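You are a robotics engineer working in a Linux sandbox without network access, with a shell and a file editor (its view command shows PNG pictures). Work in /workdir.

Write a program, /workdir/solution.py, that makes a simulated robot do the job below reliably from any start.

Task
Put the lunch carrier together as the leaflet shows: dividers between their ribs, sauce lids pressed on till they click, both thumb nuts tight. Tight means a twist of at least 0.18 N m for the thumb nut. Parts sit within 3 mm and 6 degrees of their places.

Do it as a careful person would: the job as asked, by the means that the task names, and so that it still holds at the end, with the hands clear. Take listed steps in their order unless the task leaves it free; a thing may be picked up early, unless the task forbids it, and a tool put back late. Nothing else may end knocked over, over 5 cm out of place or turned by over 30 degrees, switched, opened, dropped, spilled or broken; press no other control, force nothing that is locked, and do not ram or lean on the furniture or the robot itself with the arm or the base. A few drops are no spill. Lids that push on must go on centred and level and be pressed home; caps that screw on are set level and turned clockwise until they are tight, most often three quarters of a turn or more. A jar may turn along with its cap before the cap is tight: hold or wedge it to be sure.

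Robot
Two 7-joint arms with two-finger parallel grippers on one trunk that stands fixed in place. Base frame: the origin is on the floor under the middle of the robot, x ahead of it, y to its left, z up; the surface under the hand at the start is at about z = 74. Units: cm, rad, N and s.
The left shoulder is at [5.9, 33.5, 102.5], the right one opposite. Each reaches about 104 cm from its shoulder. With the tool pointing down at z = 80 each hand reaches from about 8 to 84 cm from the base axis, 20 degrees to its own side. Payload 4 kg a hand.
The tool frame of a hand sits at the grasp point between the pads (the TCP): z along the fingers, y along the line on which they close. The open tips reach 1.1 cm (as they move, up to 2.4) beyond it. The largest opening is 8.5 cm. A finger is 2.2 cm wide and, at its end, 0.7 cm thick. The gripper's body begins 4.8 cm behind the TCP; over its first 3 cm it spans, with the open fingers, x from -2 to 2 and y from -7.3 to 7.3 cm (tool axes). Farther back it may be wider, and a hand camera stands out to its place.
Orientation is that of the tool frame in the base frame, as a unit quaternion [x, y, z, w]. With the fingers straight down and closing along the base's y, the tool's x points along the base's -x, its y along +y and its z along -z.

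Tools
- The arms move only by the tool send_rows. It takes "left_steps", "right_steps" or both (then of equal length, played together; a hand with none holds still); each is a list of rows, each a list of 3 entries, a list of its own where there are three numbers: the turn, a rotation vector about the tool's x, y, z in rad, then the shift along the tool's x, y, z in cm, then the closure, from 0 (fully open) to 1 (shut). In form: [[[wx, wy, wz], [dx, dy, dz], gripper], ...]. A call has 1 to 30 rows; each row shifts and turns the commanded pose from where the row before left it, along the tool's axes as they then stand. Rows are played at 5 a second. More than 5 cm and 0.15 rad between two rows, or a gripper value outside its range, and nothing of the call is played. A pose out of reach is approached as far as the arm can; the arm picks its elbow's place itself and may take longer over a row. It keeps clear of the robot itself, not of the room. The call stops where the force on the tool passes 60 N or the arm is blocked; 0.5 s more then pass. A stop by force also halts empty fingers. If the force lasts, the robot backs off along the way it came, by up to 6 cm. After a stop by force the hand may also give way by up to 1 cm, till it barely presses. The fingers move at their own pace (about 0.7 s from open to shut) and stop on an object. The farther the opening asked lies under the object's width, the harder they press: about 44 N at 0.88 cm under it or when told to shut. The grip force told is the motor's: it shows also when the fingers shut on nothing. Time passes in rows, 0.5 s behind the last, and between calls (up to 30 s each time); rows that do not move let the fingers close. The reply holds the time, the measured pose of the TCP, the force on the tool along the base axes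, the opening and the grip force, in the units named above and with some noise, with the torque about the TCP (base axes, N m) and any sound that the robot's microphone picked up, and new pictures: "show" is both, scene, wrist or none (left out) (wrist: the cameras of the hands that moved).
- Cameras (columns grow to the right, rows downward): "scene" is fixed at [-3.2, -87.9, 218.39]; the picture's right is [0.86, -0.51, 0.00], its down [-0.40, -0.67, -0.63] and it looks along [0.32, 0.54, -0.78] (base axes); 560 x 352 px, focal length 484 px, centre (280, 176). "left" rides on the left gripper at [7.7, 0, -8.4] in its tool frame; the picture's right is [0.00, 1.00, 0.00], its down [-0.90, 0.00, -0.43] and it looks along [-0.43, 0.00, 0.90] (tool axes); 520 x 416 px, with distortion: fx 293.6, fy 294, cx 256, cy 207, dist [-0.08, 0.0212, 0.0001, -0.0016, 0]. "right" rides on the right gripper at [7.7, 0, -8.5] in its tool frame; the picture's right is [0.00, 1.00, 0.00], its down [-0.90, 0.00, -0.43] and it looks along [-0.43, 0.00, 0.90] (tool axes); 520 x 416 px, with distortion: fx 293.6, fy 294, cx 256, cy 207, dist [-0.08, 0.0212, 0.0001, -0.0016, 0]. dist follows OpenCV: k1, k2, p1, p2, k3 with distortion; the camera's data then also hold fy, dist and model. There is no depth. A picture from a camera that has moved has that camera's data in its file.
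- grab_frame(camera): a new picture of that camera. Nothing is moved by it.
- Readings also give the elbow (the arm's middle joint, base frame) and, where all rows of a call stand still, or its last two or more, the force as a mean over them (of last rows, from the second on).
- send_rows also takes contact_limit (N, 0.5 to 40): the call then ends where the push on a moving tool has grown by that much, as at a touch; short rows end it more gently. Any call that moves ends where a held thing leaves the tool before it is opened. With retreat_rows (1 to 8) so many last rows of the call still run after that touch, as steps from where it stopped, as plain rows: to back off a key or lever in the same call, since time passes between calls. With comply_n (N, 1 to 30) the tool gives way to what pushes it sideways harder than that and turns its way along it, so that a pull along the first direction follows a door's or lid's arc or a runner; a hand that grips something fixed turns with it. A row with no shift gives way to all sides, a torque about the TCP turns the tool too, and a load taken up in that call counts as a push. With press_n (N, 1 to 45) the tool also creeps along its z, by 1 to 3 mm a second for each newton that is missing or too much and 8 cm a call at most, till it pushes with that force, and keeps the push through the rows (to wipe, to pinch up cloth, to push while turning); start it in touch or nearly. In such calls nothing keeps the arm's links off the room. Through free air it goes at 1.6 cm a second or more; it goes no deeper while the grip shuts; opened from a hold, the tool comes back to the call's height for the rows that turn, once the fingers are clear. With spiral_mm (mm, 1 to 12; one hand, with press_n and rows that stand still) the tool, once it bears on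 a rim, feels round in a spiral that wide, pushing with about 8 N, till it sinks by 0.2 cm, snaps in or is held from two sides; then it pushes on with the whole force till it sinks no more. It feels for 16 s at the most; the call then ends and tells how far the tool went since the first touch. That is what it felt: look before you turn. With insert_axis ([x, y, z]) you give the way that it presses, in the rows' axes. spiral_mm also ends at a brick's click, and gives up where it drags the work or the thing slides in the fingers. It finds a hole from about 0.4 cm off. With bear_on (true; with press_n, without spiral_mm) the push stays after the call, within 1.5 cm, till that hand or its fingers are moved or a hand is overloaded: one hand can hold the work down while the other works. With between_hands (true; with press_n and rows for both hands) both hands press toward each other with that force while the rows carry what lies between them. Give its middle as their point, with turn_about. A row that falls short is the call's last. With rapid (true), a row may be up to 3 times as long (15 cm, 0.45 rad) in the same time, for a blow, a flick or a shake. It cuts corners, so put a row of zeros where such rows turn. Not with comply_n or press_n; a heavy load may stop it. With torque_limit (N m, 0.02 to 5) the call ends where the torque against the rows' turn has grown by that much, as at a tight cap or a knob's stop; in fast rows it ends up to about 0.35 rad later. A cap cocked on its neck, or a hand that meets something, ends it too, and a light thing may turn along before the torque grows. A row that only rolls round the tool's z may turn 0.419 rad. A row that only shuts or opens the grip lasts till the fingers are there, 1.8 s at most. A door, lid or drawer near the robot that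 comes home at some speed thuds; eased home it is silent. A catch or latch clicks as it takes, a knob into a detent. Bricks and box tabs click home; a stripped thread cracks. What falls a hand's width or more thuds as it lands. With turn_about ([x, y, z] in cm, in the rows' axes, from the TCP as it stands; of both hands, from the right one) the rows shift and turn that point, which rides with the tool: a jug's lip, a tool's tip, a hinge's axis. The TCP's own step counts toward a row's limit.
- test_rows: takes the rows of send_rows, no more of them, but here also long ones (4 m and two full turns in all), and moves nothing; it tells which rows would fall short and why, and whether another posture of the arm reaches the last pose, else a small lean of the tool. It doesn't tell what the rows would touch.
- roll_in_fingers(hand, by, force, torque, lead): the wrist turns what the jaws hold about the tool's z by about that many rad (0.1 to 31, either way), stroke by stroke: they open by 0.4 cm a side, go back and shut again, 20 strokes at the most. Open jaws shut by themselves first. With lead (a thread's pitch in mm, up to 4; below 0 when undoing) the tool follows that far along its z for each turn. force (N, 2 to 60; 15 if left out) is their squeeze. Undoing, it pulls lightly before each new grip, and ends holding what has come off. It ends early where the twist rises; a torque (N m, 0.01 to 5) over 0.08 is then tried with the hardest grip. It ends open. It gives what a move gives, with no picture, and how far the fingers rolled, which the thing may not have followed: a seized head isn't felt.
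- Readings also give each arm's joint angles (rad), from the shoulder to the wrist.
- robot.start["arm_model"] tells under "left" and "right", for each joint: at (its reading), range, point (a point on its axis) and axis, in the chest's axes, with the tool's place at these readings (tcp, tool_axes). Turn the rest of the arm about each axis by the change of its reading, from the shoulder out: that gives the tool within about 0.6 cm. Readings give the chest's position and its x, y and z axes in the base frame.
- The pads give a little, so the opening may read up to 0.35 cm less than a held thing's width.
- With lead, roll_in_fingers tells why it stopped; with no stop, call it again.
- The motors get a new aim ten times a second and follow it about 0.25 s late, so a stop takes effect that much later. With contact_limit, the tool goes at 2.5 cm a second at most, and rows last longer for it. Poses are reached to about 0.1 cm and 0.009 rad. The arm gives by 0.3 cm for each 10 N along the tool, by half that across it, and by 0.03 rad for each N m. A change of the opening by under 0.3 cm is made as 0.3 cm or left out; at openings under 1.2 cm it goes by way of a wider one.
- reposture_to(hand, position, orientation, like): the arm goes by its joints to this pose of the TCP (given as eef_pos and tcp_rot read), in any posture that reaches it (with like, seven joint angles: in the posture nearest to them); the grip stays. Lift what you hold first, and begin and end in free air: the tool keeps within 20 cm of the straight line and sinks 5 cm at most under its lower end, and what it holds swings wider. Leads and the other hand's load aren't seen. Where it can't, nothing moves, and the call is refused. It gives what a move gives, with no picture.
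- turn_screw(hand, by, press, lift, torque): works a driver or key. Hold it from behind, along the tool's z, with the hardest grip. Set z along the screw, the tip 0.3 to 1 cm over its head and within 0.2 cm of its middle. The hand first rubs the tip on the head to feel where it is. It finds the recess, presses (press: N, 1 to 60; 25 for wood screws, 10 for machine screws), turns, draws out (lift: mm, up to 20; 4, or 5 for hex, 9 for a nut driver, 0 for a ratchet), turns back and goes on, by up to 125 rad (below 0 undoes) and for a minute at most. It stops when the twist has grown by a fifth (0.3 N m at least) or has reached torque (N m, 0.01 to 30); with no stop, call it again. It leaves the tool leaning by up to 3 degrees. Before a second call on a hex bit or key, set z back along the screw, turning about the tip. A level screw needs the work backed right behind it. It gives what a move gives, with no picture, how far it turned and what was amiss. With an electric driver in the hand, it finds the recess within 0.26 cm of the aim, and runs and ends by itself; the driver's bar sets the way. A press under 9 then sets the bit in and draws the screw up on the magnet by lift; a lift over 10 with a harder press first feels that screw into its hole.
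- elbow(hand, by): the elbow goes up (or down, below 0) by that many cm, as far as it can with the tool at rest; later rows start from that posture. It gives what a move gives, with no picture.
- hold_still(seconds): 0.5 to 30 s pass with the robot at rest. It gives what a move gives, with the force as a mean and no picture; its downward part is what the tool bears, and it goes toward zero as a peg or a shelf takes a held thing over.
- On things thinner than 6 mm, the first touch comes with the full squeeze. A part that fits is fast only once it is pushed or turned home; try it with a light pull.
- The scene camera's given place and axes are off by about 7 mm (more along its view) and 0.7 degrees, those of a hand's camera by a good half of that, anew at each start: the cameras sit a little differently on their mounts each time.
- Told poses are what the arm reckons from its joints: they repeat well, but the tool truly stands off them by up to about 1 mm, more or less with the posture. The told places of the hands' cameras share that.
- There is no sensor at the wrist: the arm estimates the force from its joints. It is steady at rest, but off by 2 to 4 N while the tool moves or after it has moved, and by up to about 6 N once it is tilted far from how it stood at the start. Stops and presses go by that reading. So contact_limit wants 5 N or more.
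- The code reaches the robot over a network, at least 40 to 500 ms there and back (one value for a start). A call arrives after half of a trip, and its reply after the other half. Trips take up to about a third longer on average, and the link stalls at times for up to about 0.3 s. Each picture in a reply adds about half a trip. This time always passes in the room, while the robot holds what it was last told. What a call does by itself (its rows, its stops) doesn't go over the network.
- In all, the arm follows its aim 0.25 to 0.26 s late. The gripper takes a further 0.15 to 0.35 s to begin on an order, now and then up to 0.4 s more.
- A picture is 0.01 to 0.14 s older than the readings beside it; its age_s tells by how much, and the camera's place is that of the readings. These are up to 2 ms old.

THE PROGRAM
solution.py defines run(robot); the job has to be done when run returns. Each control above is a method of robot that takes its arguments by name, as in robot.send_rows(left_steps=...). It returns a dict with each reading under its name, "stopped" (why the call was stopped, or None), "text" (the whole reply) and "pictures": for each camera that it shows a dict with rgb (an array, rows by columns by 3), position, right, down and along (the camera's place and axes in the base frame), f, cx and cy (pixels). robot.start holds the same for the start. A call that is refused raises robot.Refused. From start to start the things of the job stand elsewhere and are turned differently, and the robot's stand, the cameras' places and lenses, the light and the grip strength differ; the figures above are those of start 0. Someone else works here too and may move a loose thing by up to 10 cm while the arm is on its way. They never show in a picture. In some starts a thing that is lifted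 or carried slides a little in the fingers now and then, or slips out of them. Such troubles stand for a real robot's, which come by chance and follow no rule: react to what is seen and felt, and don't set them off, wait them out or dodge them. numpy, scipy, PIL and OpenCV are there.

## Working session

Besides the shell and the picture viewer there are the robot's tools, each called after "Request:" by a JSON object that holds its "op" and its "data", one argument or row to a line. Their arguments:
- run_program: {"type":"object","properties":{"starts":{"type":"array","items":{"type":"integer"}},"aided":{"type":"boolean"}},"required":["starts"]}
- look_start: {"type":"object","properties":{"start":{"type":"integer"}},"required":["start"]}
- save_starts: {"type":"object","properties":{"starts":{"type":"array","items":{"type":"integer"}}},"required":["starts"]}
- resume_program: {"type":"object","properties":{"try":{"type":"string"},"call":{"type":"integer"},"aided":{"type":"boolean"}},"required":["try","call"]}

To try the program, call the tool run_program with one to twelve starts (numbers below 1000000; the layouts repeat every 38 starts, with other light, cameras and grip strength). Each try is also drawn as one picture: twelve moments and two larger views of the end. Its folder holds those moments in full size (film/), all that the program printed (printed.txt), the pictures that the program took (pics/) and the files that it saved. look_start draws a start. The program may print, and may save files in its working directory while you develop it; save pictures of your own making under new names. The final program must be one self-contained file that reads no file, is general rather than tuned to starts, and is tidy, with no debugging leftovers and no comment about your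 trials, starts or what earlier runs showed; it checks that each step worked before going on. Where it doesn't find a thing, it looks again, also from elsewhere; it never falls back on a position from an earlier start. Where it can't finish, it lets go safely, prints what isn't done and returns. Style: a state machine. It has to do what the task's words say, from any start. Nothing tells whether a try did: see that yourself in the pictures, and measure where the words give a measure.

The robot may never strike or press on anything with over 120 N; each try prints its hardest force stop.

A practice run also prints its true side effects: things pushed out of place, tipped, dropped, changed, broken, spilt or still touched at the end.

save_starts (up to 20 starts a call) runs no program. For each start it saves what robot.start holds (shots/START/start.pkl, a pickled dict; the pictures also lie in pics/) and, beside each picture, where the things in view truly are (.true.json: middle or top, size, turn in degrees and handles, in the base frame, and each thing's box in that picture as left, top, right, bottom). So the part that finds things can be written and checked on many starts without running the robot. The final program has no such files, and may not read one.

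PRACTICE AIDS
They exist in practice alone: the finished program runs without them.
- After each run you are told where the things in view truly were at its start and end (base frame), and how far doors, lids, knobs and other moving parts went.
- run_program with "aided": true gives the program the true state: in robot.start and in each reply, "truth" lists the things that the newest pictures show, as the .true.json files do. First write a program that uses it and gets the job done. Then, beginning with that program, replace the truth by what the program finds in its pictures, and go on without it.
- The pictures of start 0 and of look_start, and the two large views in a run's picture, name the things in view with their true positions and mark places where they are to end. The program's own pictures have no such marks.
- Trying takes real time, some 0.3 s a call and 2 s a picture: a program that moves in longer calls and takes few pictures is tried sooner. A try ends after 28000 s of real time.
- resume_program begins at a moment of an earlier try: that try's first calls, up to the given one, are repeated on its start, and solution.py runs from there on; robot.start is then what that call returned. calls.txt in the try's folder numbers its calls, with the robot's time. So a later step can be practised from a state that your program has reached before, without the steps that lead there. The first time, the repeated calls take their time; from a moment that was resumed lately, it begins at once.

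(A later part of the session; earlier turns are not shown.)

```bash
cd /workdir && cat src/h_job.py
```

```text
# ---------------------------------------------------------------- the job

LEAFLET = [("pot", "blue"), ("divider", None), ("lid", None), ("pot", "white"), ("divider", None), ("lid", None),
           ("pot", "red"), ("cup", "yellow"), ("cup", "orange"), ("cap", "yellow"), ("cap", "orange"),
           ("lid", None), ("bar", None), ("nut", None), ("nut", None)]
TIER, LID_SINK, CAP_SINK, BAR_PLATE = 5.78, 1.34, 0.52, 0.37
SITE_YAW = -45 * DEG
PITCH, SLACK, SWING, TIGHT = 0.125, 0.17, 50 * DEG, 0.35
PATIENCE = 8


class Job:
    """The state machine.  Each state is a method that returns the next state, or None at the end."""

    def __init__(self, robot):
        self.robot, self.scene = robot, Scene()
        self.arms = [Arm(robot, name) for name in HANDS]
        self.done, self.task, self.site, self.setbacks, self.tightened = [], None, None, 0, 0

    def run(self, state):
        while state:
            log("STATE", state.__name__, self.task and self.task.part, max(arm.reply["time_s"] for arm in self.arms))  #dbg
            checkpoint(self, state.__name__)  #dbg
            try:
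                state = state()
            except (Setback, self.robot.Refused) as setback:
                self.setbacks += 1
                print(f"Setback with the {self.task.part if self.task else 'carrier'}: {setback}")
                log("SETBACK", setback)  #dbg
                state = None if state == self.give_up else self.recover if self.setbacks < PATIENCE else self.give_up

    # ------------------------------------------------------------ helpers

    @property
    def frame(self):
        return self.scene.of("frame")[0]

    def latest(self, kind, colour=None):
        return [part for part in self.done if part.kind == kind and colour in (None, part.colour)][-1]

    def seats(self, kind, colour):
        """The seats of the next part, as the leaflet shows it."""
        count = sum(part.kind == kind for part in self.done)
        if kind == "pot":
            z = FRAME_FLOOR + count * TIER
            return [Seat(self.frame, level(z=z), ROD_TOP - z - EAR_TOP + 0.2)]
        pot, top = self.latest("pot"), FRAME_FLOOR + 3 * TIER
        if kind == "divider":
            leaning = [level(z=RIB_TOP - 0.2) @ pose(matrix=rot(X * roll * DEG)) @ level(z=-1.4) for roll in (-4.5, 4.5)]
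            return [Seat(pot, level(z=POT_FLOOR), RIB_TOP - POT_FLOOR), *(Seat(pot, T, 1.6, 3.0, True) for T in leaning)]
        if kind == "lid":
            return [Seat(pot, level(z=POT_TOP - LID_SINK), 1.4)]
        if kind == "cup":
            return [Seat(pot, level(RING_X * (2 * count - 1), 0, POT_FLOOR), 0.5)]
        if kind == "cap":
            return [Seat(self.latest("cup", colour), level(z=CUP_TOP - CAP_SINK), 0.6)]
        if kind == "bar":
            return [Seat(self.frame, level(z=top), ROD_TOP - top + 0.1)]
        z = top + BAR_PLATE + SLACK
        return [Seat(self.frame, level(ROD_X * (2 * count - 1), 0, z), ROD_TOP - z, swing=SWING)]

    def spare_seats(self, part, arm):
        """Flat places clear of the other things and near the arm, the best first."""
        others = [other for other in self.scene.parts if other is not part]
        balls = np.vstack([apply(other.T, other.shape.balls[::4])[:, :2] for other in others])
        spots, size = [], part.shape.box[1, 0]
        for T, flat in self.scene.flat_spots(part.shape, [0] if part.kind in ROUND else np.arange(4) * 45 * DEG):
            foot = apply(T, part.shape.balls[::6])[:, None, :2]
            room = min(np.linalg.norm(foot - balls, axis=2).min(), np.linalg.norm(T[:2, 3] - balls, axis=1).min(),
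                       apart(T, self.site) - 9 - size)
            if room > 1.5 and all(apart(T, other.T) > other.shape.box[1, 1] for other in others):
                reach = np.linalg.norm(T[:2, 3] - arm.shoulder[:2])
                spots.append((0.3 * max(reach, 58) + 0.05 * apart(T, part.T) - min(room, 5) - min(flat - size, 2), T))
        spots.sort(key=lambda spot: spot[0])
        chosen = []
        for _, T in spots:
            if len(chosen) < 12 and all(apart(T, other.goal) > 4 for other in chosen):
                chosen.append(Seat(None, T, BOARD + 0.6))
        return chosen

    def choose_site(self):
        """A flat place for the carrier that both arms reach well, with little in the way."""
        def cost(spot):
            T, flat = spot
            reach = max(np.linalg.norm(T[:2, 3] - arm.shoulder[:2]) for arm in self.arms)
            return max(reach, 62) - 0.5 * min(flat, 11) + sum(1.5 + (p.kind != "cup") * 8 for p in self.in_the_way(T))
        spots = list(self.scene.flat_spots(self.frame.shape, [SITE_YAW]))
        return min(spots, key=cost)[0] if spots else self.frame.T

    def in_the_way(self, site):
        return [part for part in self.scene.parts if part is not self.frame and apart(part.T, site) < 16
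                and box_distance(apply(inv(site), apply(part.T, part.shape.balls)), *self.frame.shape.box).min() < 0.8]

    def travel(self, arm, target, floor=TABLE + 7.5):
        """Takes the empty hand to the target, with the other arm out of the way."""
        for other in self.arms:
            if other is not arm and not other.is_at(other.parking):
                other.move(*way(other, self.scene.obstacles(), other.tool, other.parking, None, TABLE + 7.5))
        arm.move(*way(arm, self.scene.obstacles(), arm.tool, target, None, floor))

    def look_holding(self, task):
        """A picture with the part in the hand, from which its place between the fingers is renewed."""
        arm, part = task.arm, task.part
        view = arm.look()
        if not arm.holding:
            raise Setback("it is not in the fingers")
        part.T = view.tool @ task.held
        others = self.scene.near(part.T, part)
        if part.kind == "divider":
            held = find_held_divider(view, task.gripped, others)
        else:
            held = find_held(view, part.kind, task.gripped, others)
        if held is None:
            raise Setback("it has moved in the fingers")
        log("  held", part, (held - task.held)[:3, 3], rotvec(held @ inv(task.held)) / DEG, arm.gap)  #dbg
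        if np.abs(apply(held, part.shape.box) - apply(task.gripped, part.shape.box)).max() > 0.25:
            task.gripped = held
        part.T, task.held = view.tool @ held, held
        view.load = [(part.shape, part.T)]
        return view

    def fit_base(self, base, views, reach, *without):
        """Renews the pose of a built part, and of the whole carrier if that has moved.  True if it is seen."""
        if base.kind == "cup" and not self.fit_base(self.latest("pot"), views, reach, *without):
            return False
        before = base.T
        fit = self.scene.refit(base, views, reach, (1, 0.15, 0.006, 0.1), *without)
        if fit.support() <= SEEN or any(map(fit.lacks, RODS)):
            log("  rods", [fit.support(rod) for rod in RODS])  #dbg
            base.T = before
            return False
        if base.kind != "cup" and (apart(base.T, before) > 0.2 or abs(wrap(yaw_of(base.T) - yaw_of(before))) > 1.5 * DEG):
            self.scene.carry_along(before, base.T, base)
        return True

    def look_round(self, arm, centre, radius, height, task=None):
        """Pictures of a place from several sides."""
        views = []
        for turn in (60, 150, 240):
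            yaw = arm.azimuth(tool_pose(centre, 0)) + arm.side * turn * DEG
            tool = arm.drawn_in(tool_pose((*(centre - radius * heading(yaw))[:2], height), yaw))
            obstacles = self.scene.obstacles(*([task.part] if task else []))
            if arm.reaches(tool) and obstacles.clearance(tool, FULL_GAP, task and task.load) > 1.2:
                if task:
                    arm.move(*way(arm, obstacles, arm.tool, tool, task.load, TABLE + 7.5))
                else:
                    self.travel(arm, tool)
                views.append(self.look_holding(task) if task else arm.look())
        return views

    def back_out(self, arm, height):
        arm.move(arm.drawn_in(raised(arm.tool, height)), pace=2)

    # ------------------------------------------------------------ states

    def survey(self):
        """Looks over the table, tunes the cameras and finds all parts."""
        scene, views = self.scene, {arm: [] for arm in self.arms}
        for arm in self.arms:
            arm.grip(FULL_GAP)
            arm.move(arm.drawn_in(raised(arm.tool, max(0.0, 106 - arm.tool[2, 3]))))
            arm.unwind(arm.parking)
        for forward, outward in ((0, 0), (-8, 10), (5, -8)):
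            for arm in self.arms:
                for x, y, yaw, lean in ((60, 35, 35, -3), (62, 29, 105, 3), (61, 31, 200, 12), (64, 24, 280, 3), (60, 9, 300, 0)):
                    tool = arm.drawn_in(tool_pose((x + forward, 10 + (y + outward) * arm.side, 101), arm.side * yaw * DEG, lean * DEG))
                    if arm.reaches(tool):
                        arm.move(tool)
                        views[arm].append(arm.look())
                arm.move(arm.parking)
            fingers = {arm: finger_view(views[arm]) for arm in self.arms}
            for arm in self.arms:
                calibrate_on_fingers(fingers[arm])
            for kinds, least in ((("frame", "pot", "lid"), 0.25), (STOCK, FOUND)):
                scene.take_stock(sum(views.values(), []), kinds, least)
                for arm in self.arms:
                    calibrate_on_parts(fingers[arm], views[arm], [(part.shape, part.T) for part in scene.parts])
                    log("mount", arm.camera.mount[:3, 3] - MOUNT[:3, 3], rotvec(arm.camera.mount @ inv(MOUNT)) / DEG)  #dbg
            if not scene.missing():
                scene.settle_stock()
                self.site = self.choose_site()
                log("site", desc(self.site), [f"{p} {desc(p.T)}" for p in scene.parts])  #dbg
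                return self.choose
        print("Not found:", ", ".join(scene.missing()))
        return self.give_up

    def choose(self):
        """Decides which part is to be moved next, by which arm and how."""
        scene, frame = self.scene, self.frame
        if len(self.done) == len(LEAFLET):
            return self.tighten if self.tightened < 3 else self.finish
        if frame.built:
            kind, colour = LEAFLET[len(self.done)]
            parts = [part for part in scene.of(kind) if part.colour == colour and not part.built]
            seats = self.seats(kind, colour)
        elif self.in_the_way(self.site):
            parts, seats = self.in_the_way(self.site)[:1], None
        else:
            parts, seats = [frame], [Seat(None, self.site, BOARD + 0.6)]
        tasks = [Task(scene, self.arms, part, seats) for part in parts if seats]
        if not any(task.arm for task in tasks):
            tasks = [self.relay(part, seats) for part in parts]
        task = min(filter(None, tasks), key=lambda task: task.cost, default=None)
        if task is None:
            raise Setback(f"there is no way to take the {parts[0]} there")
        self.task = task
        log("== ", task.part, task.arm.name, task.cost, desc(task.grasp @ pose(matrix=DOWN)), "to", desc(task.seats[0].goal))  #dbg
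        return self.fetch

    def relay(self, part, seats):
        """A task that puts the part on a free place, from which it can be taken on to the seats."""
        for arm in sorted(self.arms, key=lambda arm: np.linalg.norm(self.site[:2, 3] - arm.shoulder[:2])):
            for spare in self.spare_seats(part, arm):
                task, lying = Task(self.scene, self.arms, part, [spare]), part.T
                part.T = spare.goal
                onward = task.arm and (not seats or Task(self.scene, [arm], part, seats).arm)
                part.T = lying
                if onward:
                    return task
        return None

    def fetch(self):
        """Goes to the part and makes sure of where it lies."""
        arm, part = self.task.arm, self.task.part
        planned, tool = part.T, part.T @ self.task.grasp
        arm.asked = FULL_GAP
        over = arm.drawn_in(raised(tool, 6 if part.kind == "frame" else 8))
        self.travel(arm, vantage(self.scene, arm, part, raised(over, 2)))
        views = [arm.look()]
        self.scene.review(views, part)
        if self.scene.refit(part, views, 1.0, (1, 0.3, 0.03, 0.1)).support() > SEEN:
            self.travel(arm, over)
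            views.append(arm.look())
            fit = self.scene.refit(part, views, 0.6, (1, 0.3, 0.05, 0.1))
            if fit.support() > FOUND and Fit(views[1:], part.shape, part.T, (0.1, 0.1, 0.01, 0.01)).support() > SEEN:
                if tilt_of(part.T) < 3.5 * DEG:
                    part.T = level(*part.T[:3, 3], yaw_of(part.T))
                same = apart(part.T, planned) < 1 and np.linalg.norm(rotvec(part.T @ inv(planned))) < 7 * DEG
                return self.grasp if same else self.choose
        part.lost = True
        if self.scene.locate(part, views[-1:], 12, False):
            return self.choose
        raise Setback("it is not where it was")

    def grasp(self):
        """Takes hold of the part and lifts it clear."""
        task = self.task
        arm, part, tool = task.arm, task.part, task.part.T @ task.grasp
        before = part.T @ level(z=min(3.5, part.shape.box[1, 2] + 0.8)) @ task.grasp
        if part.kind == "frame":
            before = raised(tool, 4.6)
        arm.asked = task.grip.opening
        arm.move(before, pace=2.5)
        arm.settle(before, 0.1)
        view, others = arm.look(), self.scene.near(part.T, part)
        fit = Fit([view], part.shape, part.T, (0.15, 0.1, 0.02, 0.02), others)
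        log("  last look", (fit.T - part.T)[:3, 3], fit.support(), len(fit.trust))  #dbg
        if len(fit.trust) > 20 and fit.support() < 0.25:
            raise Setback("it has been moved")
        if not arm.feel(tool, 8, 0.8) and np.linalg.norm((arm.tool - tool)[:3, 3]) > 0.35:
            raise Setback("the fingers met something")
        arm.grip(task.grip.squeeze)
        log("  at grasp", (arm.tool - tool)[:3, 3], "gap", arm.gap, arm.reply[arm.name + "_grasp_force"])  #dbg
        if not arm.holding or abs(arm.gap - task.grip.width) > 0.5:
            raise Setback("the fingers did not close on it")
        task.held = inv(arm.tool) @ part.T
        task.held[1, 3] = inv(task.grasp)[1, 3]
        task.gripped, arm.heard = task.held, ""
        self.back_out(arm, 2.3 if part.kind == "frame" else 3.5)
        self.look_holding(task)
        return self.carry

    def carry(self):
        """Brings the held part right over its seat."""
        task, scene = self.task, self.scene
        arm, part = task.arm, task.part
        end = best_end(arm, scene.obstacles(part), part.kind, task.seats, inv(task.held), task.grip.release, arm.tool, -0.1)
        if end is None:
            task.misses = PATIENCE
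            raise Setback("it cannot be seated as it is held")
        _, task.seat, task.turn = end
        base, entry = task.seat.base, task.seat.entry
        if base is None:
            floor = TABLE + (2.2 if part.kind == "frame" else 4)
            arm.move(*way(arm, scene.obstacles(part), arm.tool, task.tool_at(entry + 0.8), task.load, floor), pace=3)
            self.look_holding(task)
            return self.lower
        target = vantage(scene, arm, base, task.tool_at(entry + 0.8), task)
        arm.move(*low_way(scene, arm, part, target, task.load))
        views = [self.look_holding(task)]
        if not self.fit_base(base, views, 0.8, part):
            views += self.look_round(arm, self.frame.T[:3, 3], 5, target[2, 3] + 3, task)
            if not (scene.locate_carrier(views, part) and self.fit_base(base, views, 0.8, part)):
                raise Setback("the carrier is not to be seen")
            return self.carry
        arm.move(*way(arm, scene.obstacles(part), arm.tool, task.tool_at(entry + 0.8), task.load, TABLE), pace=2.5)
        views.append(self.look_holding(task))
        if not self.fit_base(base, views, 0.3, part):
            raise Setback("the carrier has moved")
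        return self.lower

    def lower(self):
        """Feels the held part down onto its seat."""
        task = self.task
        arm, seat = task.arm, task.seat
        if seat.base is None:
            arm.feel(task.tool_at(-0.8), 6)
            log("  set down", task.height(), arm.force)  #dbg
            return self.release
        if arm.settle(task.tool_at(seat.entry + 0.3)):
            log("  settled", (arm.tool - task.tool_at(0))[:3, 3], rotvec(arm.tool @ inv(task.tool_at(0))) / DEG, arm.force)  #dbg
            if seat.swing:
                return self.screw
            if arm.feel(task.tool_at(max(seat.entry - 1.0, 0.3)), 6, 0.4):
                arm.feel(task.tool_at(0 if seat.loose else -0.3), 7, 0.6)
        log("  seated", (arm.tool - task.tool_at(0))[:3, 3], arm.force)  #dbg
        if task.height() > (0.7 if task.part.kind == "cap" else 0.28):
            raise Setback("it does not go in")
        return self.release

    def screw(self):
        """Sets the nut on its rod and runs it down to just above the bar, which one nut alone would tip."""
        task = self.task
        arm = task.arm
        arm.feel(task.tool_at(0.1), 5, 0.3)
        log("  on rod", task.height(), arm.force)  #dbg
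        if task.height() > task.seat.entry - 0.4:
            raise Setback("it does not go on")
        strokes = round(max(task.height(), 0.0) / PITCH * math.pi / SWING)
        rows = arm.roll(SWING, 0.25, PITCH)
        for stroke in range(strokes, 0, -1):
            rows += arm.regrip(task.grip.release, -2 * SWING) + arm.roll(SWING * min(stroke, 2), 0.25, PITCH)
        if not arm.send(rows):
            raise Setback("it jams")
        log("  run down", strokes, task.height(), arm.force)  #dbg
        return self.release

    def tighten(self):
        """One hand tightens a nut while the other holds the carrier by the other nut."""
        scene, grip = self.scene, GRIPS["nut"]
        nuts = sorted(scene.of("nut"), key=lambda nut: -nut.T[1, 3])
        k = (1, 0, 1)[self.tightened]
        arm, nut, helper, other = self.arms[k], nuts[k], self.arms[1 - k], nuts[1 - k]
        self.task, grasp = None, next(grip.grasps())[0]
        end = best_end(arm, scene.obstacles(nut), "nut", [Seat(None, nut.T, 4, swing=SWING)], grasp, grip.release, arm.tool)
        if end is None:
            raise Setback("the nut cannot be reached")
        grasp = end[2] @ grasp
        arm.asked = FULL_GAP
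        views = []
        for tool in (vantage(scene, arm, self.frame, raised(nut.T @ grasp, 6)), raised(nut.T @ grasp, 6)):
            self.travel(arm, tool)
            views.append(arm.look())
        if not self.fit_base(self.frame, views, 0.6):
            scene.locate_carrier(views)
            raise Setback("the carrier has moved")
        for each in nuts:
            x = math.copysign(ROD_X, apply(inv(self.frame.T), each.T[:3, 3])[0])
            each.T[:3, 3] = apply(self.frame.T, (x, 0, each.T[2, 3] - self.frame.T[2, 3]))
        sweep = [nut.T @ level(z=z, yaw=angle * SWING) @ grasp for z in (0, 3, 6) for angle in (-1, -0.5, 0, 0.5, 1)]
        hold = brace(helper, [(scene.obstacles(other), 5), (Obstacles([], scene.back).with_hand(sweep, grip.release), 1)], other)
        helper.asked = 4.0
        helper.move(*way(helper, scene.obstacles(), helper.tool, raised(hold, 4), None, TABLE + 7.5))
        for hand, tool in ((helper, hold), (arm, nut.T @ grasp)):
            hand.asked = 3.8
            hand.move(raised(tool, 2), pace=2)
            hand.settle(raised(tool, 2), 0.06)
            if not hand.feel(tool, 8) and np.linalg.norm((hand.tool - tool)[:3, 3]) > 0.35:
                raise Setback("the fingers met something")
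        for hand in (helper, arm):
            hand.grip(0.0)
            log("  on nut", hand.name, hand.gap, hand.force)  #dbg
            if abs(hand.gap - grip.width) > 0.35:
                raise Setback("the fingers did not close on the nut")
        checkpoint(self, "strokes")  #dbg
        wound, tight = 0.0, False
        for _ in range(14):
            arm.send(arm.regrip(grip.release, -SWING - wound) + arm.rest(2))
            start, slack = arm.tool, arm.torque[2]
            arm.send(arm.roll(2 * SWING, 0.1, PITCH), torque_limit=TIGHT)
            wound, stopped = rotvec(inv(start) @ arm.tool)[2] - SWING, arm.stopped
            arm.send(arm.rest(3))
            log("  stroke", (wound + SWING) / DEG, slack, arm.torque, arm.force, helper.force, arm.gap, arm.heard, stopped or "")  #dbg
            if stopped:
                tight = True
                break
        for hand in (arm, helper):
            hand.grip(3.6)
            self.back_out(hand, 6)
        helper.move(*way(helper, scene.obstacles(), helper.tool, helper.parking, None, TABLE + 7.5))
        if not tight:
            raise Setback("the nut does not come tight")
        self.tightened += 1
        return self.choose

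    def release(self):
        """Lets go and draws the fingers off."""
        task = self.task
        arm, part = task.arm, task.part
        part.T = arm.tool @ task.held
        arm.grip(task.grip.release)
        arm.move(arm.drawn_in(part.T @ level(z=5.5) @ inv(task.held)), pace=2)
        task.held = None
        if task.seat.loose:
            part.T = task.seats[0].goal
        return self.press if part.kind == "cap" and task.seat.base else self.check

    def press(self):
        """Presses a part home with the shut fingers."""
        arm, part = self.task.arm, self.task.part
        top = apply(self.task.seats[0].goal, UP * (part.shape.box[1, 2] + tip_reach(0)))
        tool = tool_pose(top, arm.attitude(arm.tool)[1])
        if not arm.reaches(raised(tool, 3)):
            tool = pose(top, arm.tool[:3, :3])
        arm.asked = 0.0
        arm.move(raised(tool, 3.5), pace=2)
        arm.settle(raised(tool, 1.2), 0.08)
        arm.feel(raised(tool, -0.5), 6)
        log("  touch", (arm.tool - tool)[:3, 3], arm.force)  #dbg
        for force in (14, 22, 32):
            arm.send(arm.rest(6), press_n=force)
            log("  press", force, (arm.tool - tool)[:3, 3], arm.force, arm.heard)  #dbg
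            if "snap" in arm.heard:
                break
        self.back_out(arm, 5)
        part.T = self.task.seats[0].goal
        return self.check

    def check(self):
        """Looks whether the part sits where it belongs."""
        task, scene = self.task, self.scene
        arm, part, seat = task.arm, task.part, task.seats[0]
        if scene.obstacles().clearance(arm.tool, FULL_GAP) > 0.3:
            arm.grip(FULL_GAP)
        views = [arm.look()]
        part.built = seat.base is not None
        target = vantage(scene, arm, part, arm.tool)
        self.travel(arm, target)
        arm.grip(FULL_GAP)
        views.append(arm.look())
        part.built = False
        fit = scene.refit(part, views, 0.6, (0.5, 0.5, 0.05, 0.1))
        if fit.support() < FOUND:
            part.lost = True
            raise Setback("it is not where it was put")
        if seat.base is None:
            turned = abs(wrap(yaw_of(part.T) - yaw_of(seat.goal), math.pi))
            part.built = part is self.frame and apart(part.T, seat.goal) < 1.5 and turned < 10 * DEG and tilt_of(part.T) < 1.5 * DEG
            return self.choose
        if seat.base.kind == "frame" and not self.fit_base(seat.base, views, 0.3):
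            raise Setback("the rods are not to be seen")
        error = inv(seat.goal) @ part.T
        offset = apply(error, part.shape.box.mean(0)) - part.shape.box.mean(0)
        offset[0] *= part.kind != "divider"  # the ribs hide its ends, and the pot's wall leaves it no room that way
        turned = 0 if part.kind in ROUND else abs(wrap(yaw_of(error), math.pi))
        log("  rel", offset, "tilt", tilt_of(error) / DEG, "yaw", turned / DEG)  #dbg
        if np.linalg.norm(offset) > 0.4 or max(tilt_of(error), turned) > 6 * DEG:
            raise Setback("it does not sit in its place")
        if part.kind in ROUND:
            part.T = level(*part.T[:3, 3], yaw_of(seat.goal))
        part.built, self.setbacks = True, 0
        self.done.append(part)
        return self.choose

    def recover(self):
        """After a setback: tries again with the part still held, or else frees the hand and looks for it."""
        task = self.task
        if task is None:
            return self.survey if self.site is None else self.choose
        arm, part = task.arm, task.part
        arm.send(arm.rest(3))
        if task.held is not None and arm.holding:
            task.misses += 1
            lift = task.seat.entry + 1.5 - task.height() if task.seat and task.seat.base else 1.5
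            self.back_out(arm, min(max(lift, 1.5), 16) if apart(part.T, self.frame.T) < 9 else 1.5)
            if task.misses > 3 and task.seats[0].base:
                task.seats, task.seat, task.misses = self.spare_seats(part, arm)[:4], None, 0
            return self.carry
        if task.held is not None:
            part.T, part.lost, task.held = arm.tool @ task.held, True, None
        elif arm.asked < task.grip.release:
            arm.grip(task.grip.opening)
        self.back_out(arm, 5)
        return self.search

    def search(self):
        """Looks all round where the part last was, and then farther afield."""
        scene, part = self.scene, self.task.part
        last = part.T
        part.lost = True
        for shift in ((0, 0), (0, 15), (0, -15), (12, 0), (-12, 0)):
            part.T = moved(last, (*shift, 0))
            arm = min(self.arms, key=lambda arm: np.linalg.norm(part.T[:2, 3] - arm.shoulder[:2]))
            arm.asked = FULL_GAP
            views = self.look_round(arm, part.T[:3, 3], 3, TABLE + 24)
            if views and scene.locate(part, views, 14, True):
                scene.review(views, part)
                if self.frame.built and apart(last, self.frame.T) < 20 and not self.fit_base(self.frame, views, 0.8):
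                    scene.locate_carrier(views)
                return self.choose
        part.T = last
        print(f"The {part} is not to be found.")
        return self.give_up

    def park(self):
        for arm in self.arms:
            obstacles = self.scene.obstacles()
            arm.move(*way(arm, obstacles, arm.tool, arm.parking, None, TABLE + 7.5))

    def finish(self):
        self.park()
        print("The lunch carrier is put together.")

    def give_up(self):
        """Sets down what is held, clears the hands and tells what is left."""
        left = [f"{colour} {kind}" if colour else kind for kind, colour in LEAFLET[len(self.done):]]
        print("Not done:", ", ".join(left))
        task = self.task
        if task and task.held is not None and task.arm.holding:
            task.arm.feel(raised(task.arm.tool, -25))
            task.arm.grip(task.grip.release)
            self.back_out(task.arm, 6)
        self.park()


def run(robot):
    job = Job(robot)
    job.run(job.survey)
```

```bash
cd /workdir && cat src/a_base.py src/f_arm.py
```

```text
"""Assembles the three-tier lunch carrier with two arms and their hand cameras.

Lengths are in cm, angles in rad and forces in N.  A pose is a 4 x 4 matrix.  A part's own frame
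has its origin in the middle of its underside, z up and x along its length.
"""
import itertools
import math

import cv2
import numpy as np
from scipy.spatial.transform import Rotation

DEG = math.pi / 180
UP = np.array([0.0, 0.0, 1.0])
HANDS = ("left", "right")


# ---------------------------------------------------------------- poses

def unit(v):
    v = np.asarray(v, float)
    return v / np.maximum(np.linalg.norm(v, axis=-1, keepdims=True), 1e-9)


def rot(vector):
    return Rotation.from_rotvec(np.asarray(vector, float)).as_matrix()


def rotvec(matrix):
    return Rotation.from_matrix(matrix[:3, :3]).as_rotvec()


def pose(position=(0, 0, 0), matrix=None):
    T = np.eye(4)
    T[:3, 3] = position
    if matrix is not None:
        T[:3, :3] = matrix
    return T


def level(x=0.0, y=0.0, z=0.0, yaw=0.0):
    return pose((x, y, z), rot(UP * yaw))


def inv(T):
    return pose(-T[:3, :3].T @ T[:3, 3], T[:3, :3].T)


def apply(T, points):
    return np.asarray(points, float) @ T[:3, :3].T + T[:3, 3]


def moved(T, shift=(0, 0, 0), turn=(0, 0, 0)):
    """T shifted, and turned about its own origin, along the axes of its parent frame."""
    return pose(T[:3, 3] + shift, rot(turn) @ T[:3, :3])


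def raised(T, height):
    return moved(T, UP * height)


def yaw_of(T):
    return math.atan2(T[1, 0], T[0, 0])


def tilt_of(T):
    return math.acos(min(1.0, T[2, 2]))


def wrap(angle, period=2 * math.pi):
    return (angle + period / 2) % period - period / 2


def apart(A, B):
    """Distance between two poses, seen from above."""
    return float(np.linalg.norm(A[:2, 3] - B[:2, 3]))


def heading(angle):
    return np.array([math.cos(angle), math.sin(angle), 0.0])


# ---------------------------------------------------------------- the hand's bulk

DOWN = np.diag([-1.0, 1.0, -1.0])
FULL_GAP = 8.5


def tool_pose(position, yaw, lean=0.0):
    """A tool pointing down, its camera toward the robot at yaw 0.  A lean raises the camera."""
    return pose(position, rot(UP * yaw) @ DOWN @ rot(Y * lean))


def hand_boxes(gap):
    """Lower and upper corners of boxes in the tool frame that enclose one half (y > 0) of the hand."""
    tip, half = tip_reach(gap), gap / 2
    spans = np.array([
        (-1.1, 1.1, half, half + 0.7, tip - 3.75, tip),
        (-0.8, 0.8, half, half + 1.35, tip - 3.75, tip - 0.6),
        (-1.4, 1.4, half, half + 2.5, tip - 5.4, tip - 3.4),
        (-2.0, 2.0, half, half + 3.2, -4.8, tip - 4.9),
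        (-2.0, 2.0, -1.0, max(6.4, half + 3.1), -9.0, -4.6),
        (-3.2, 3.2, -1.0, 4.3, -10.0, -7.4),
        (6.3, 9.6, -1.0, 1.2, -11.7, -8.55),
        (5.8, 6.6, -1.0, 0.5, -13.0, -10.4),
        (4.8, 5.8, -1.0, 0.5, -13.0, -10.7),
        (3.4, 4.8, -1.0, 0.5, -13.0, -11.15),
        (-5.35, -3.4, -1.0, 1.6, -12.1, -8.3),
        (3.5, 6.9, -1.0, 4.5, -16.5, -14.15)])
    return spans[:, 0::2], spans[:, 1::2]


def box_distance(points, low, high):
    beyond = np.maximum(low - points, points - high)
    return np.linalg.norm(np.maximum(beyond, 0), axis=-1) + np.minimum(beyond.max(-1), 0)


def box_corners(low, high):
    return np.array([np.where(pick, high, low) for pick in np.ndindex(2, 2, 2)]).reshape(-1, 3)


class Obstacles:
    """The parts as clouds of small balls, the table, and the leaflet that leans behind them."""

    def __init__(self, items, back):
        self.balls = np.vstack([apply(T, shape.balls) for shape, T in items] + [np.zeros((0, 3))])
        self.radii = np.hstack([shape.radii for shape, _ in items] + [np.zeros(0)])
        self.back = back

    def with_hand(self, tools, gap):
        """Adds the other hand in each of these poses."""
        corners = box_corners(*hand_boxes(gap))
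        points = np.vstack([corners, corners * (1, -1, 1), np.outer(np.arange(-35, -10, 2.5), UP)])
        radii = np.where(np.arange(len(points)) < 2 * len(corners), 0.3, 4.7)
        self.balls = np.vstack([self.balls, *(apply(tool, points) for tool in tools)])
        self.radii = np.hstack([self.radii, *(radii for _ in tools)])
        return self

    def clearance(self, tool, gap, load=None):
        """The least distance of the hand, and of a (shape, pose in the hand) load, from anything."""
        low, high = hand_boxes(gap)
        corners = box_corners(low, high)
        corners = apply(tool, np.vstack([corners, corners * (1, -1, 1)]))
        least = (self.back + 0.35 * (corners[:, 2] - TABLE) - corners[:, 0]).min()
        least = min(least, corners[:, 2].min() - TABLE + 1.0)
        near = np.linalg.norm(self.balls[:, :2] - tool[:2, 3], axis=1) < 22
        if near.any():
            local, radii = apply(inv(tool), self.balls[near]), self.radii[near]
            folded = np.column_stack([local[:, 0], np.abs(local[:, 1]), local[:, 2]])
            radial = np.linalg.norm(local[:, :2], axis=1)
            distance = box_distance(folded[:, None], low, high).min(1)
            for radius, z in ((3.6, -10.0), (4.7, -14.2)):
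                distance = np.minimum(distance, np.maximum(radial - radius, local[:, 2] - z))
            if load:
                distance = np.minimum(distance, box_distance(apply(inv(load[1]), local), *load[0].box))
            least = min(least, (distance - radii).min())
        return float(least)


# ---------------------------------------------------------------- moving an arm

class Setback(Exception):
    """A step did not go as it should."""


class Arm:
    """One arm: its latest readings, where it can go, and straight moves made of rows."""
    STRETCH, WRIST = 73.0, 31.0

    def __init__(self, robot, name):
        self.robot, self.name, self.side = robot, name, 1 if name == "left" else -1
        chest = pose(robot.start["chest position"], np.transpose(robot.start["chest axes"]))
        self.shoulder = apply(chest, (5.9, 33.5 * self.side, 0.0))
        self.camera = Camera(robot.start["pictures"][name])
        self.parking = tool_pose((40, 46 * self.side, 106), self.side * 60 * DEG)
        self.asked, self.heard = FULL_GAP, ""
        self.read(robot.start)

    def read(self, reply):
        self.reply, self.stopped = reply, reply.get("stopped")
        turn = Rotation.from_quat(reply[self.name + "_tcp_rot"]).as_matrix()
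        self.tool = pose(reply[self.name + "_eef_pos"], turn)
        self.gap = max(0.0, reply[self.name + "_finger_gap"])
        self.force = np.array(reply[self.name + "_wrist_force"])
        self.torque = np.array(reply[self.name + "_ft_torque"])
        self.heard += str(reply.get("heard") or "")

    def span(self, T):
        """From the shoulder to the wrist."""
        return T[:3, 3] - self.WRIST * T[:3, 2] - self.shoulder

    def azimuth(self, T):
        span = self.span(T)
        return math.atan2(span[1], span[0])

    def attitude(self, T):
        """The tool's swing away from straight down, and its yaw as the last joint counts it."""
        axis = np.cross(-UP, T[:3, 2])
        swing = unit(axis) * math.atan2(np.linalg.norm(axis), -T[2, 2])
        middle = self.azimuth(T) + self.side * 165 * DEG
        return swing, middle + wrap(yaw_of(rot(-swing) @ T[:3, :3] @ DOWN) - middle)

    def reaches(self, T, spare=0.0):
        span, wound = self.span(T), self.side * (self.attitude(T)[1] - self.azimuth(T))
        length = np.linalg.norm(span)
        if not (30 < length < self.STRETCH - spare and 8 * DEG < wound < 320 * DEG):
            return False
        bend = math.acos((length ** 2 + 31.4 ** 2 - 42.1 ** 2) / (2 * 31.4 * length))
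        rise = math.asin(span[2] / length) - 0.8 * bend
        forearm = heading(self.azimuth(T)) * math.cos(rise) + UP * math.sin(rise)
        return forearm @ T[:3, 2] > math.cos(112 * DEG)

    def drawn_in(self, T):
        """T, brought toward the shoulder at the same height if it lies too far out."""
        span = self.span(T)
        excess = np.linalg.norm(span[:2]) - math.sqrt(max((self.STRETCH - 0.3) ** 2 - span[2] ** 2, 400))
        return moved(T, -heading(self.azimuth(T)) * max(excess, 0.0))

    def between(self, A, B, shares):
        """Poses on the way from A to B that keep the last joint inside its range."""
        (swing_a, yaw_a), (swing_b, yaw_b) = self.attitude(A), self.attitude(B)
        return [pose(A[:3, 3] + s * (B - A)[:3, 3],
                     rot(swing_a + s * (swing_b - swing_a)) @ rot(UP * (yaw_a + s * (yaw_b - yaw_a))) @ DOWN)
                for s in shares]

    def effort(self, A, B, shift, turn):
        """How many steps of the given size lead from A to B."""
        (swing_a, yaw_a), (swing_b, yaw_b) = self.attitude(A), self.attitude(B)
        angle = math.hypot(np.linalg.norm(swing_b - swing_a), yaw_b - yaw_a)
        return max(np.linalg.norm((B - A)[:3, 3]) / shift, angle / turn)

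    def rows(self, targets, pace):
        """Rows from the present pose through the targets, easing in and out of each."""
        rows, start = [], self.tool
        for target in targets:
            effort = self.effort(start, target, pace, 0.125)
            steps = np.ones(max(1, math.ceil(effort)))
            if effort * pace > 3:
                steps = np.hstack([0.25, 0.6, steps[1:], 0.6, 0.25])
            poses = [start] + self.between(start, target, np.cumsum(steps) / steps.sum())
            for A, B in zip(poses, poses[1:]):
                step = inv(A) @ B
                rows.append([rotvec(step).tolist(), step[:3, 3].tolist(), self.closure])
            start = target
        return rows

    def rest(self, count=1):
        return [[[0.0] * 3, [0.0] * 3, self.closure]] * count

    def roll(self, angle, step, lead=0.0):
        """Rows that turn the tool about its own axis, and advance it by the lead for each full turn."""
        count = max(1, math.ceil(abs(angle) / step))
        return [[[0.0, 0.0, angle / count], [0.0, 0.0, lead * angle / count / (2 * math.pi)], self.closure]] * count

    def regrip(self, opening, angle):
        """Rows that open the fingers, turn the tool about its own axis and shut them again."""
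        self.asked = opening
        rows = self.rest() + self.roll(angle, 0.33)
        self.asked = 0.0
        return rows + self.rest()

    def send(self, rows, show=None, **options):
        """Plays the rows.  True if nothing stopped them."""
        for first in range(0, len(rows), 30):
            if show and first + 30 >= len(rows):
                options["show"] = show
            self.read(self.robot.send_rows(**{self.name + "_steps": rows[first:first + 30]}, **options))
            if "left the tool" in (self.stopped or ""):
                raise Setback("it slipped out of the fingers")
            if self.stopped:
                break
        return not self.stopped

    def is_at(self, T):
        return np.linalg.norm((self.tool - T)[:3, 3]) < 0.8 and np.linalg.norm(rotvec(inv(self.tool) @ T)) < 0.06

    def move(self, *targets, pace=4.5):
        """A move through free air."""
        for _ in range(2):
            if not self.send(self.rows(targets, pace)):
                raise Setback(f"the {self.name} hand met something on its way")
            if self.is_at(targets[-1]):
                return
            log("  short", (self.tool - targets[-1])[:3, 3], self.reply["text"][:300])  #dbg
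            targets = targets[-1:]
            if np.linalg.norm((self.tool - targets[0])[:3, 3]) > 3:
                break
        raise Setback(f"the {self.name} arm fell short")

    def feel(self, target, limit=7, pace=0.5):
        """A slow move that ends at a touch.  True if it got through."""
        for _ in range(4):
            before = self.tool
            if self.send(self.rows([target], pace), contact_limit=limit):
                return True
            if np.linalg.norm((self.tool - before)[:3, 3]) < 0.2:
                break
        return False

    def settle(self, target, tolerance=0.04):
        """Goes to the target and corrects what friction in the joints leaves over.  False at a touch."""
        for _ in range(5):
            error = (self.tool - target)[:3, 3]
            if math.hypot(*error[:2]) < tolerance and abs(error[2]) < 0.15 \
                    and np.linalg.norm(rotvec(inv(self.tool) @ target)) < 0.006:
                break
            if not self.feel(moved(target, 0.25 * error * (np.linalg.norm(error) < 0.3)), 10):
                return False
        return True

    def unwind(self, T):
        """Goes to T in the plain posture: elbow up, and the last joint as `attitude` counts it."""
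        wound = self.side * (self.attitude(T)[1] - self.azimuth(T))
        like = [-self.side * self.azimuth(T) - 0.1, 0.3, -0.4, 1.6, 0.1, 1.3, math.pi - wound]
        try:
            self.read(self.robot.reposture_to(hand=self.name, position=T[:3, 3].tolist(), like=like,
                                              orientation=Rotation.from_matrix(T[:3, :3]).as_quat().tolist()))
        except self.robot.Refused as refusal:  #dbg
            log("REFUSED", refusal)  #dbg
        except self.robot.Refused:
            pass
        self.move(T)

    @property
    def closure(self):
        return float(np.clip(1 - self.asked / FULL_GAP, 0, 1))

    def grip(self, gap):
        self.asked = gap
        self.send(self.rest(2))

    @property
    def holding(self):
        return self.gap > self.asked + 0.13 and self.reply[self.name + "_grasp_force"] > 4

    def look(self):
        """A picture from where the hand stands."""
        self.send(self.rest(), show="wrist")
        view = view_of(self.camera, self.reply["pictures"][self.name], self.tool[:3, 3], self.gap)
        self.tool = view.tool
        record(self, view)  #dbg
        return view
```

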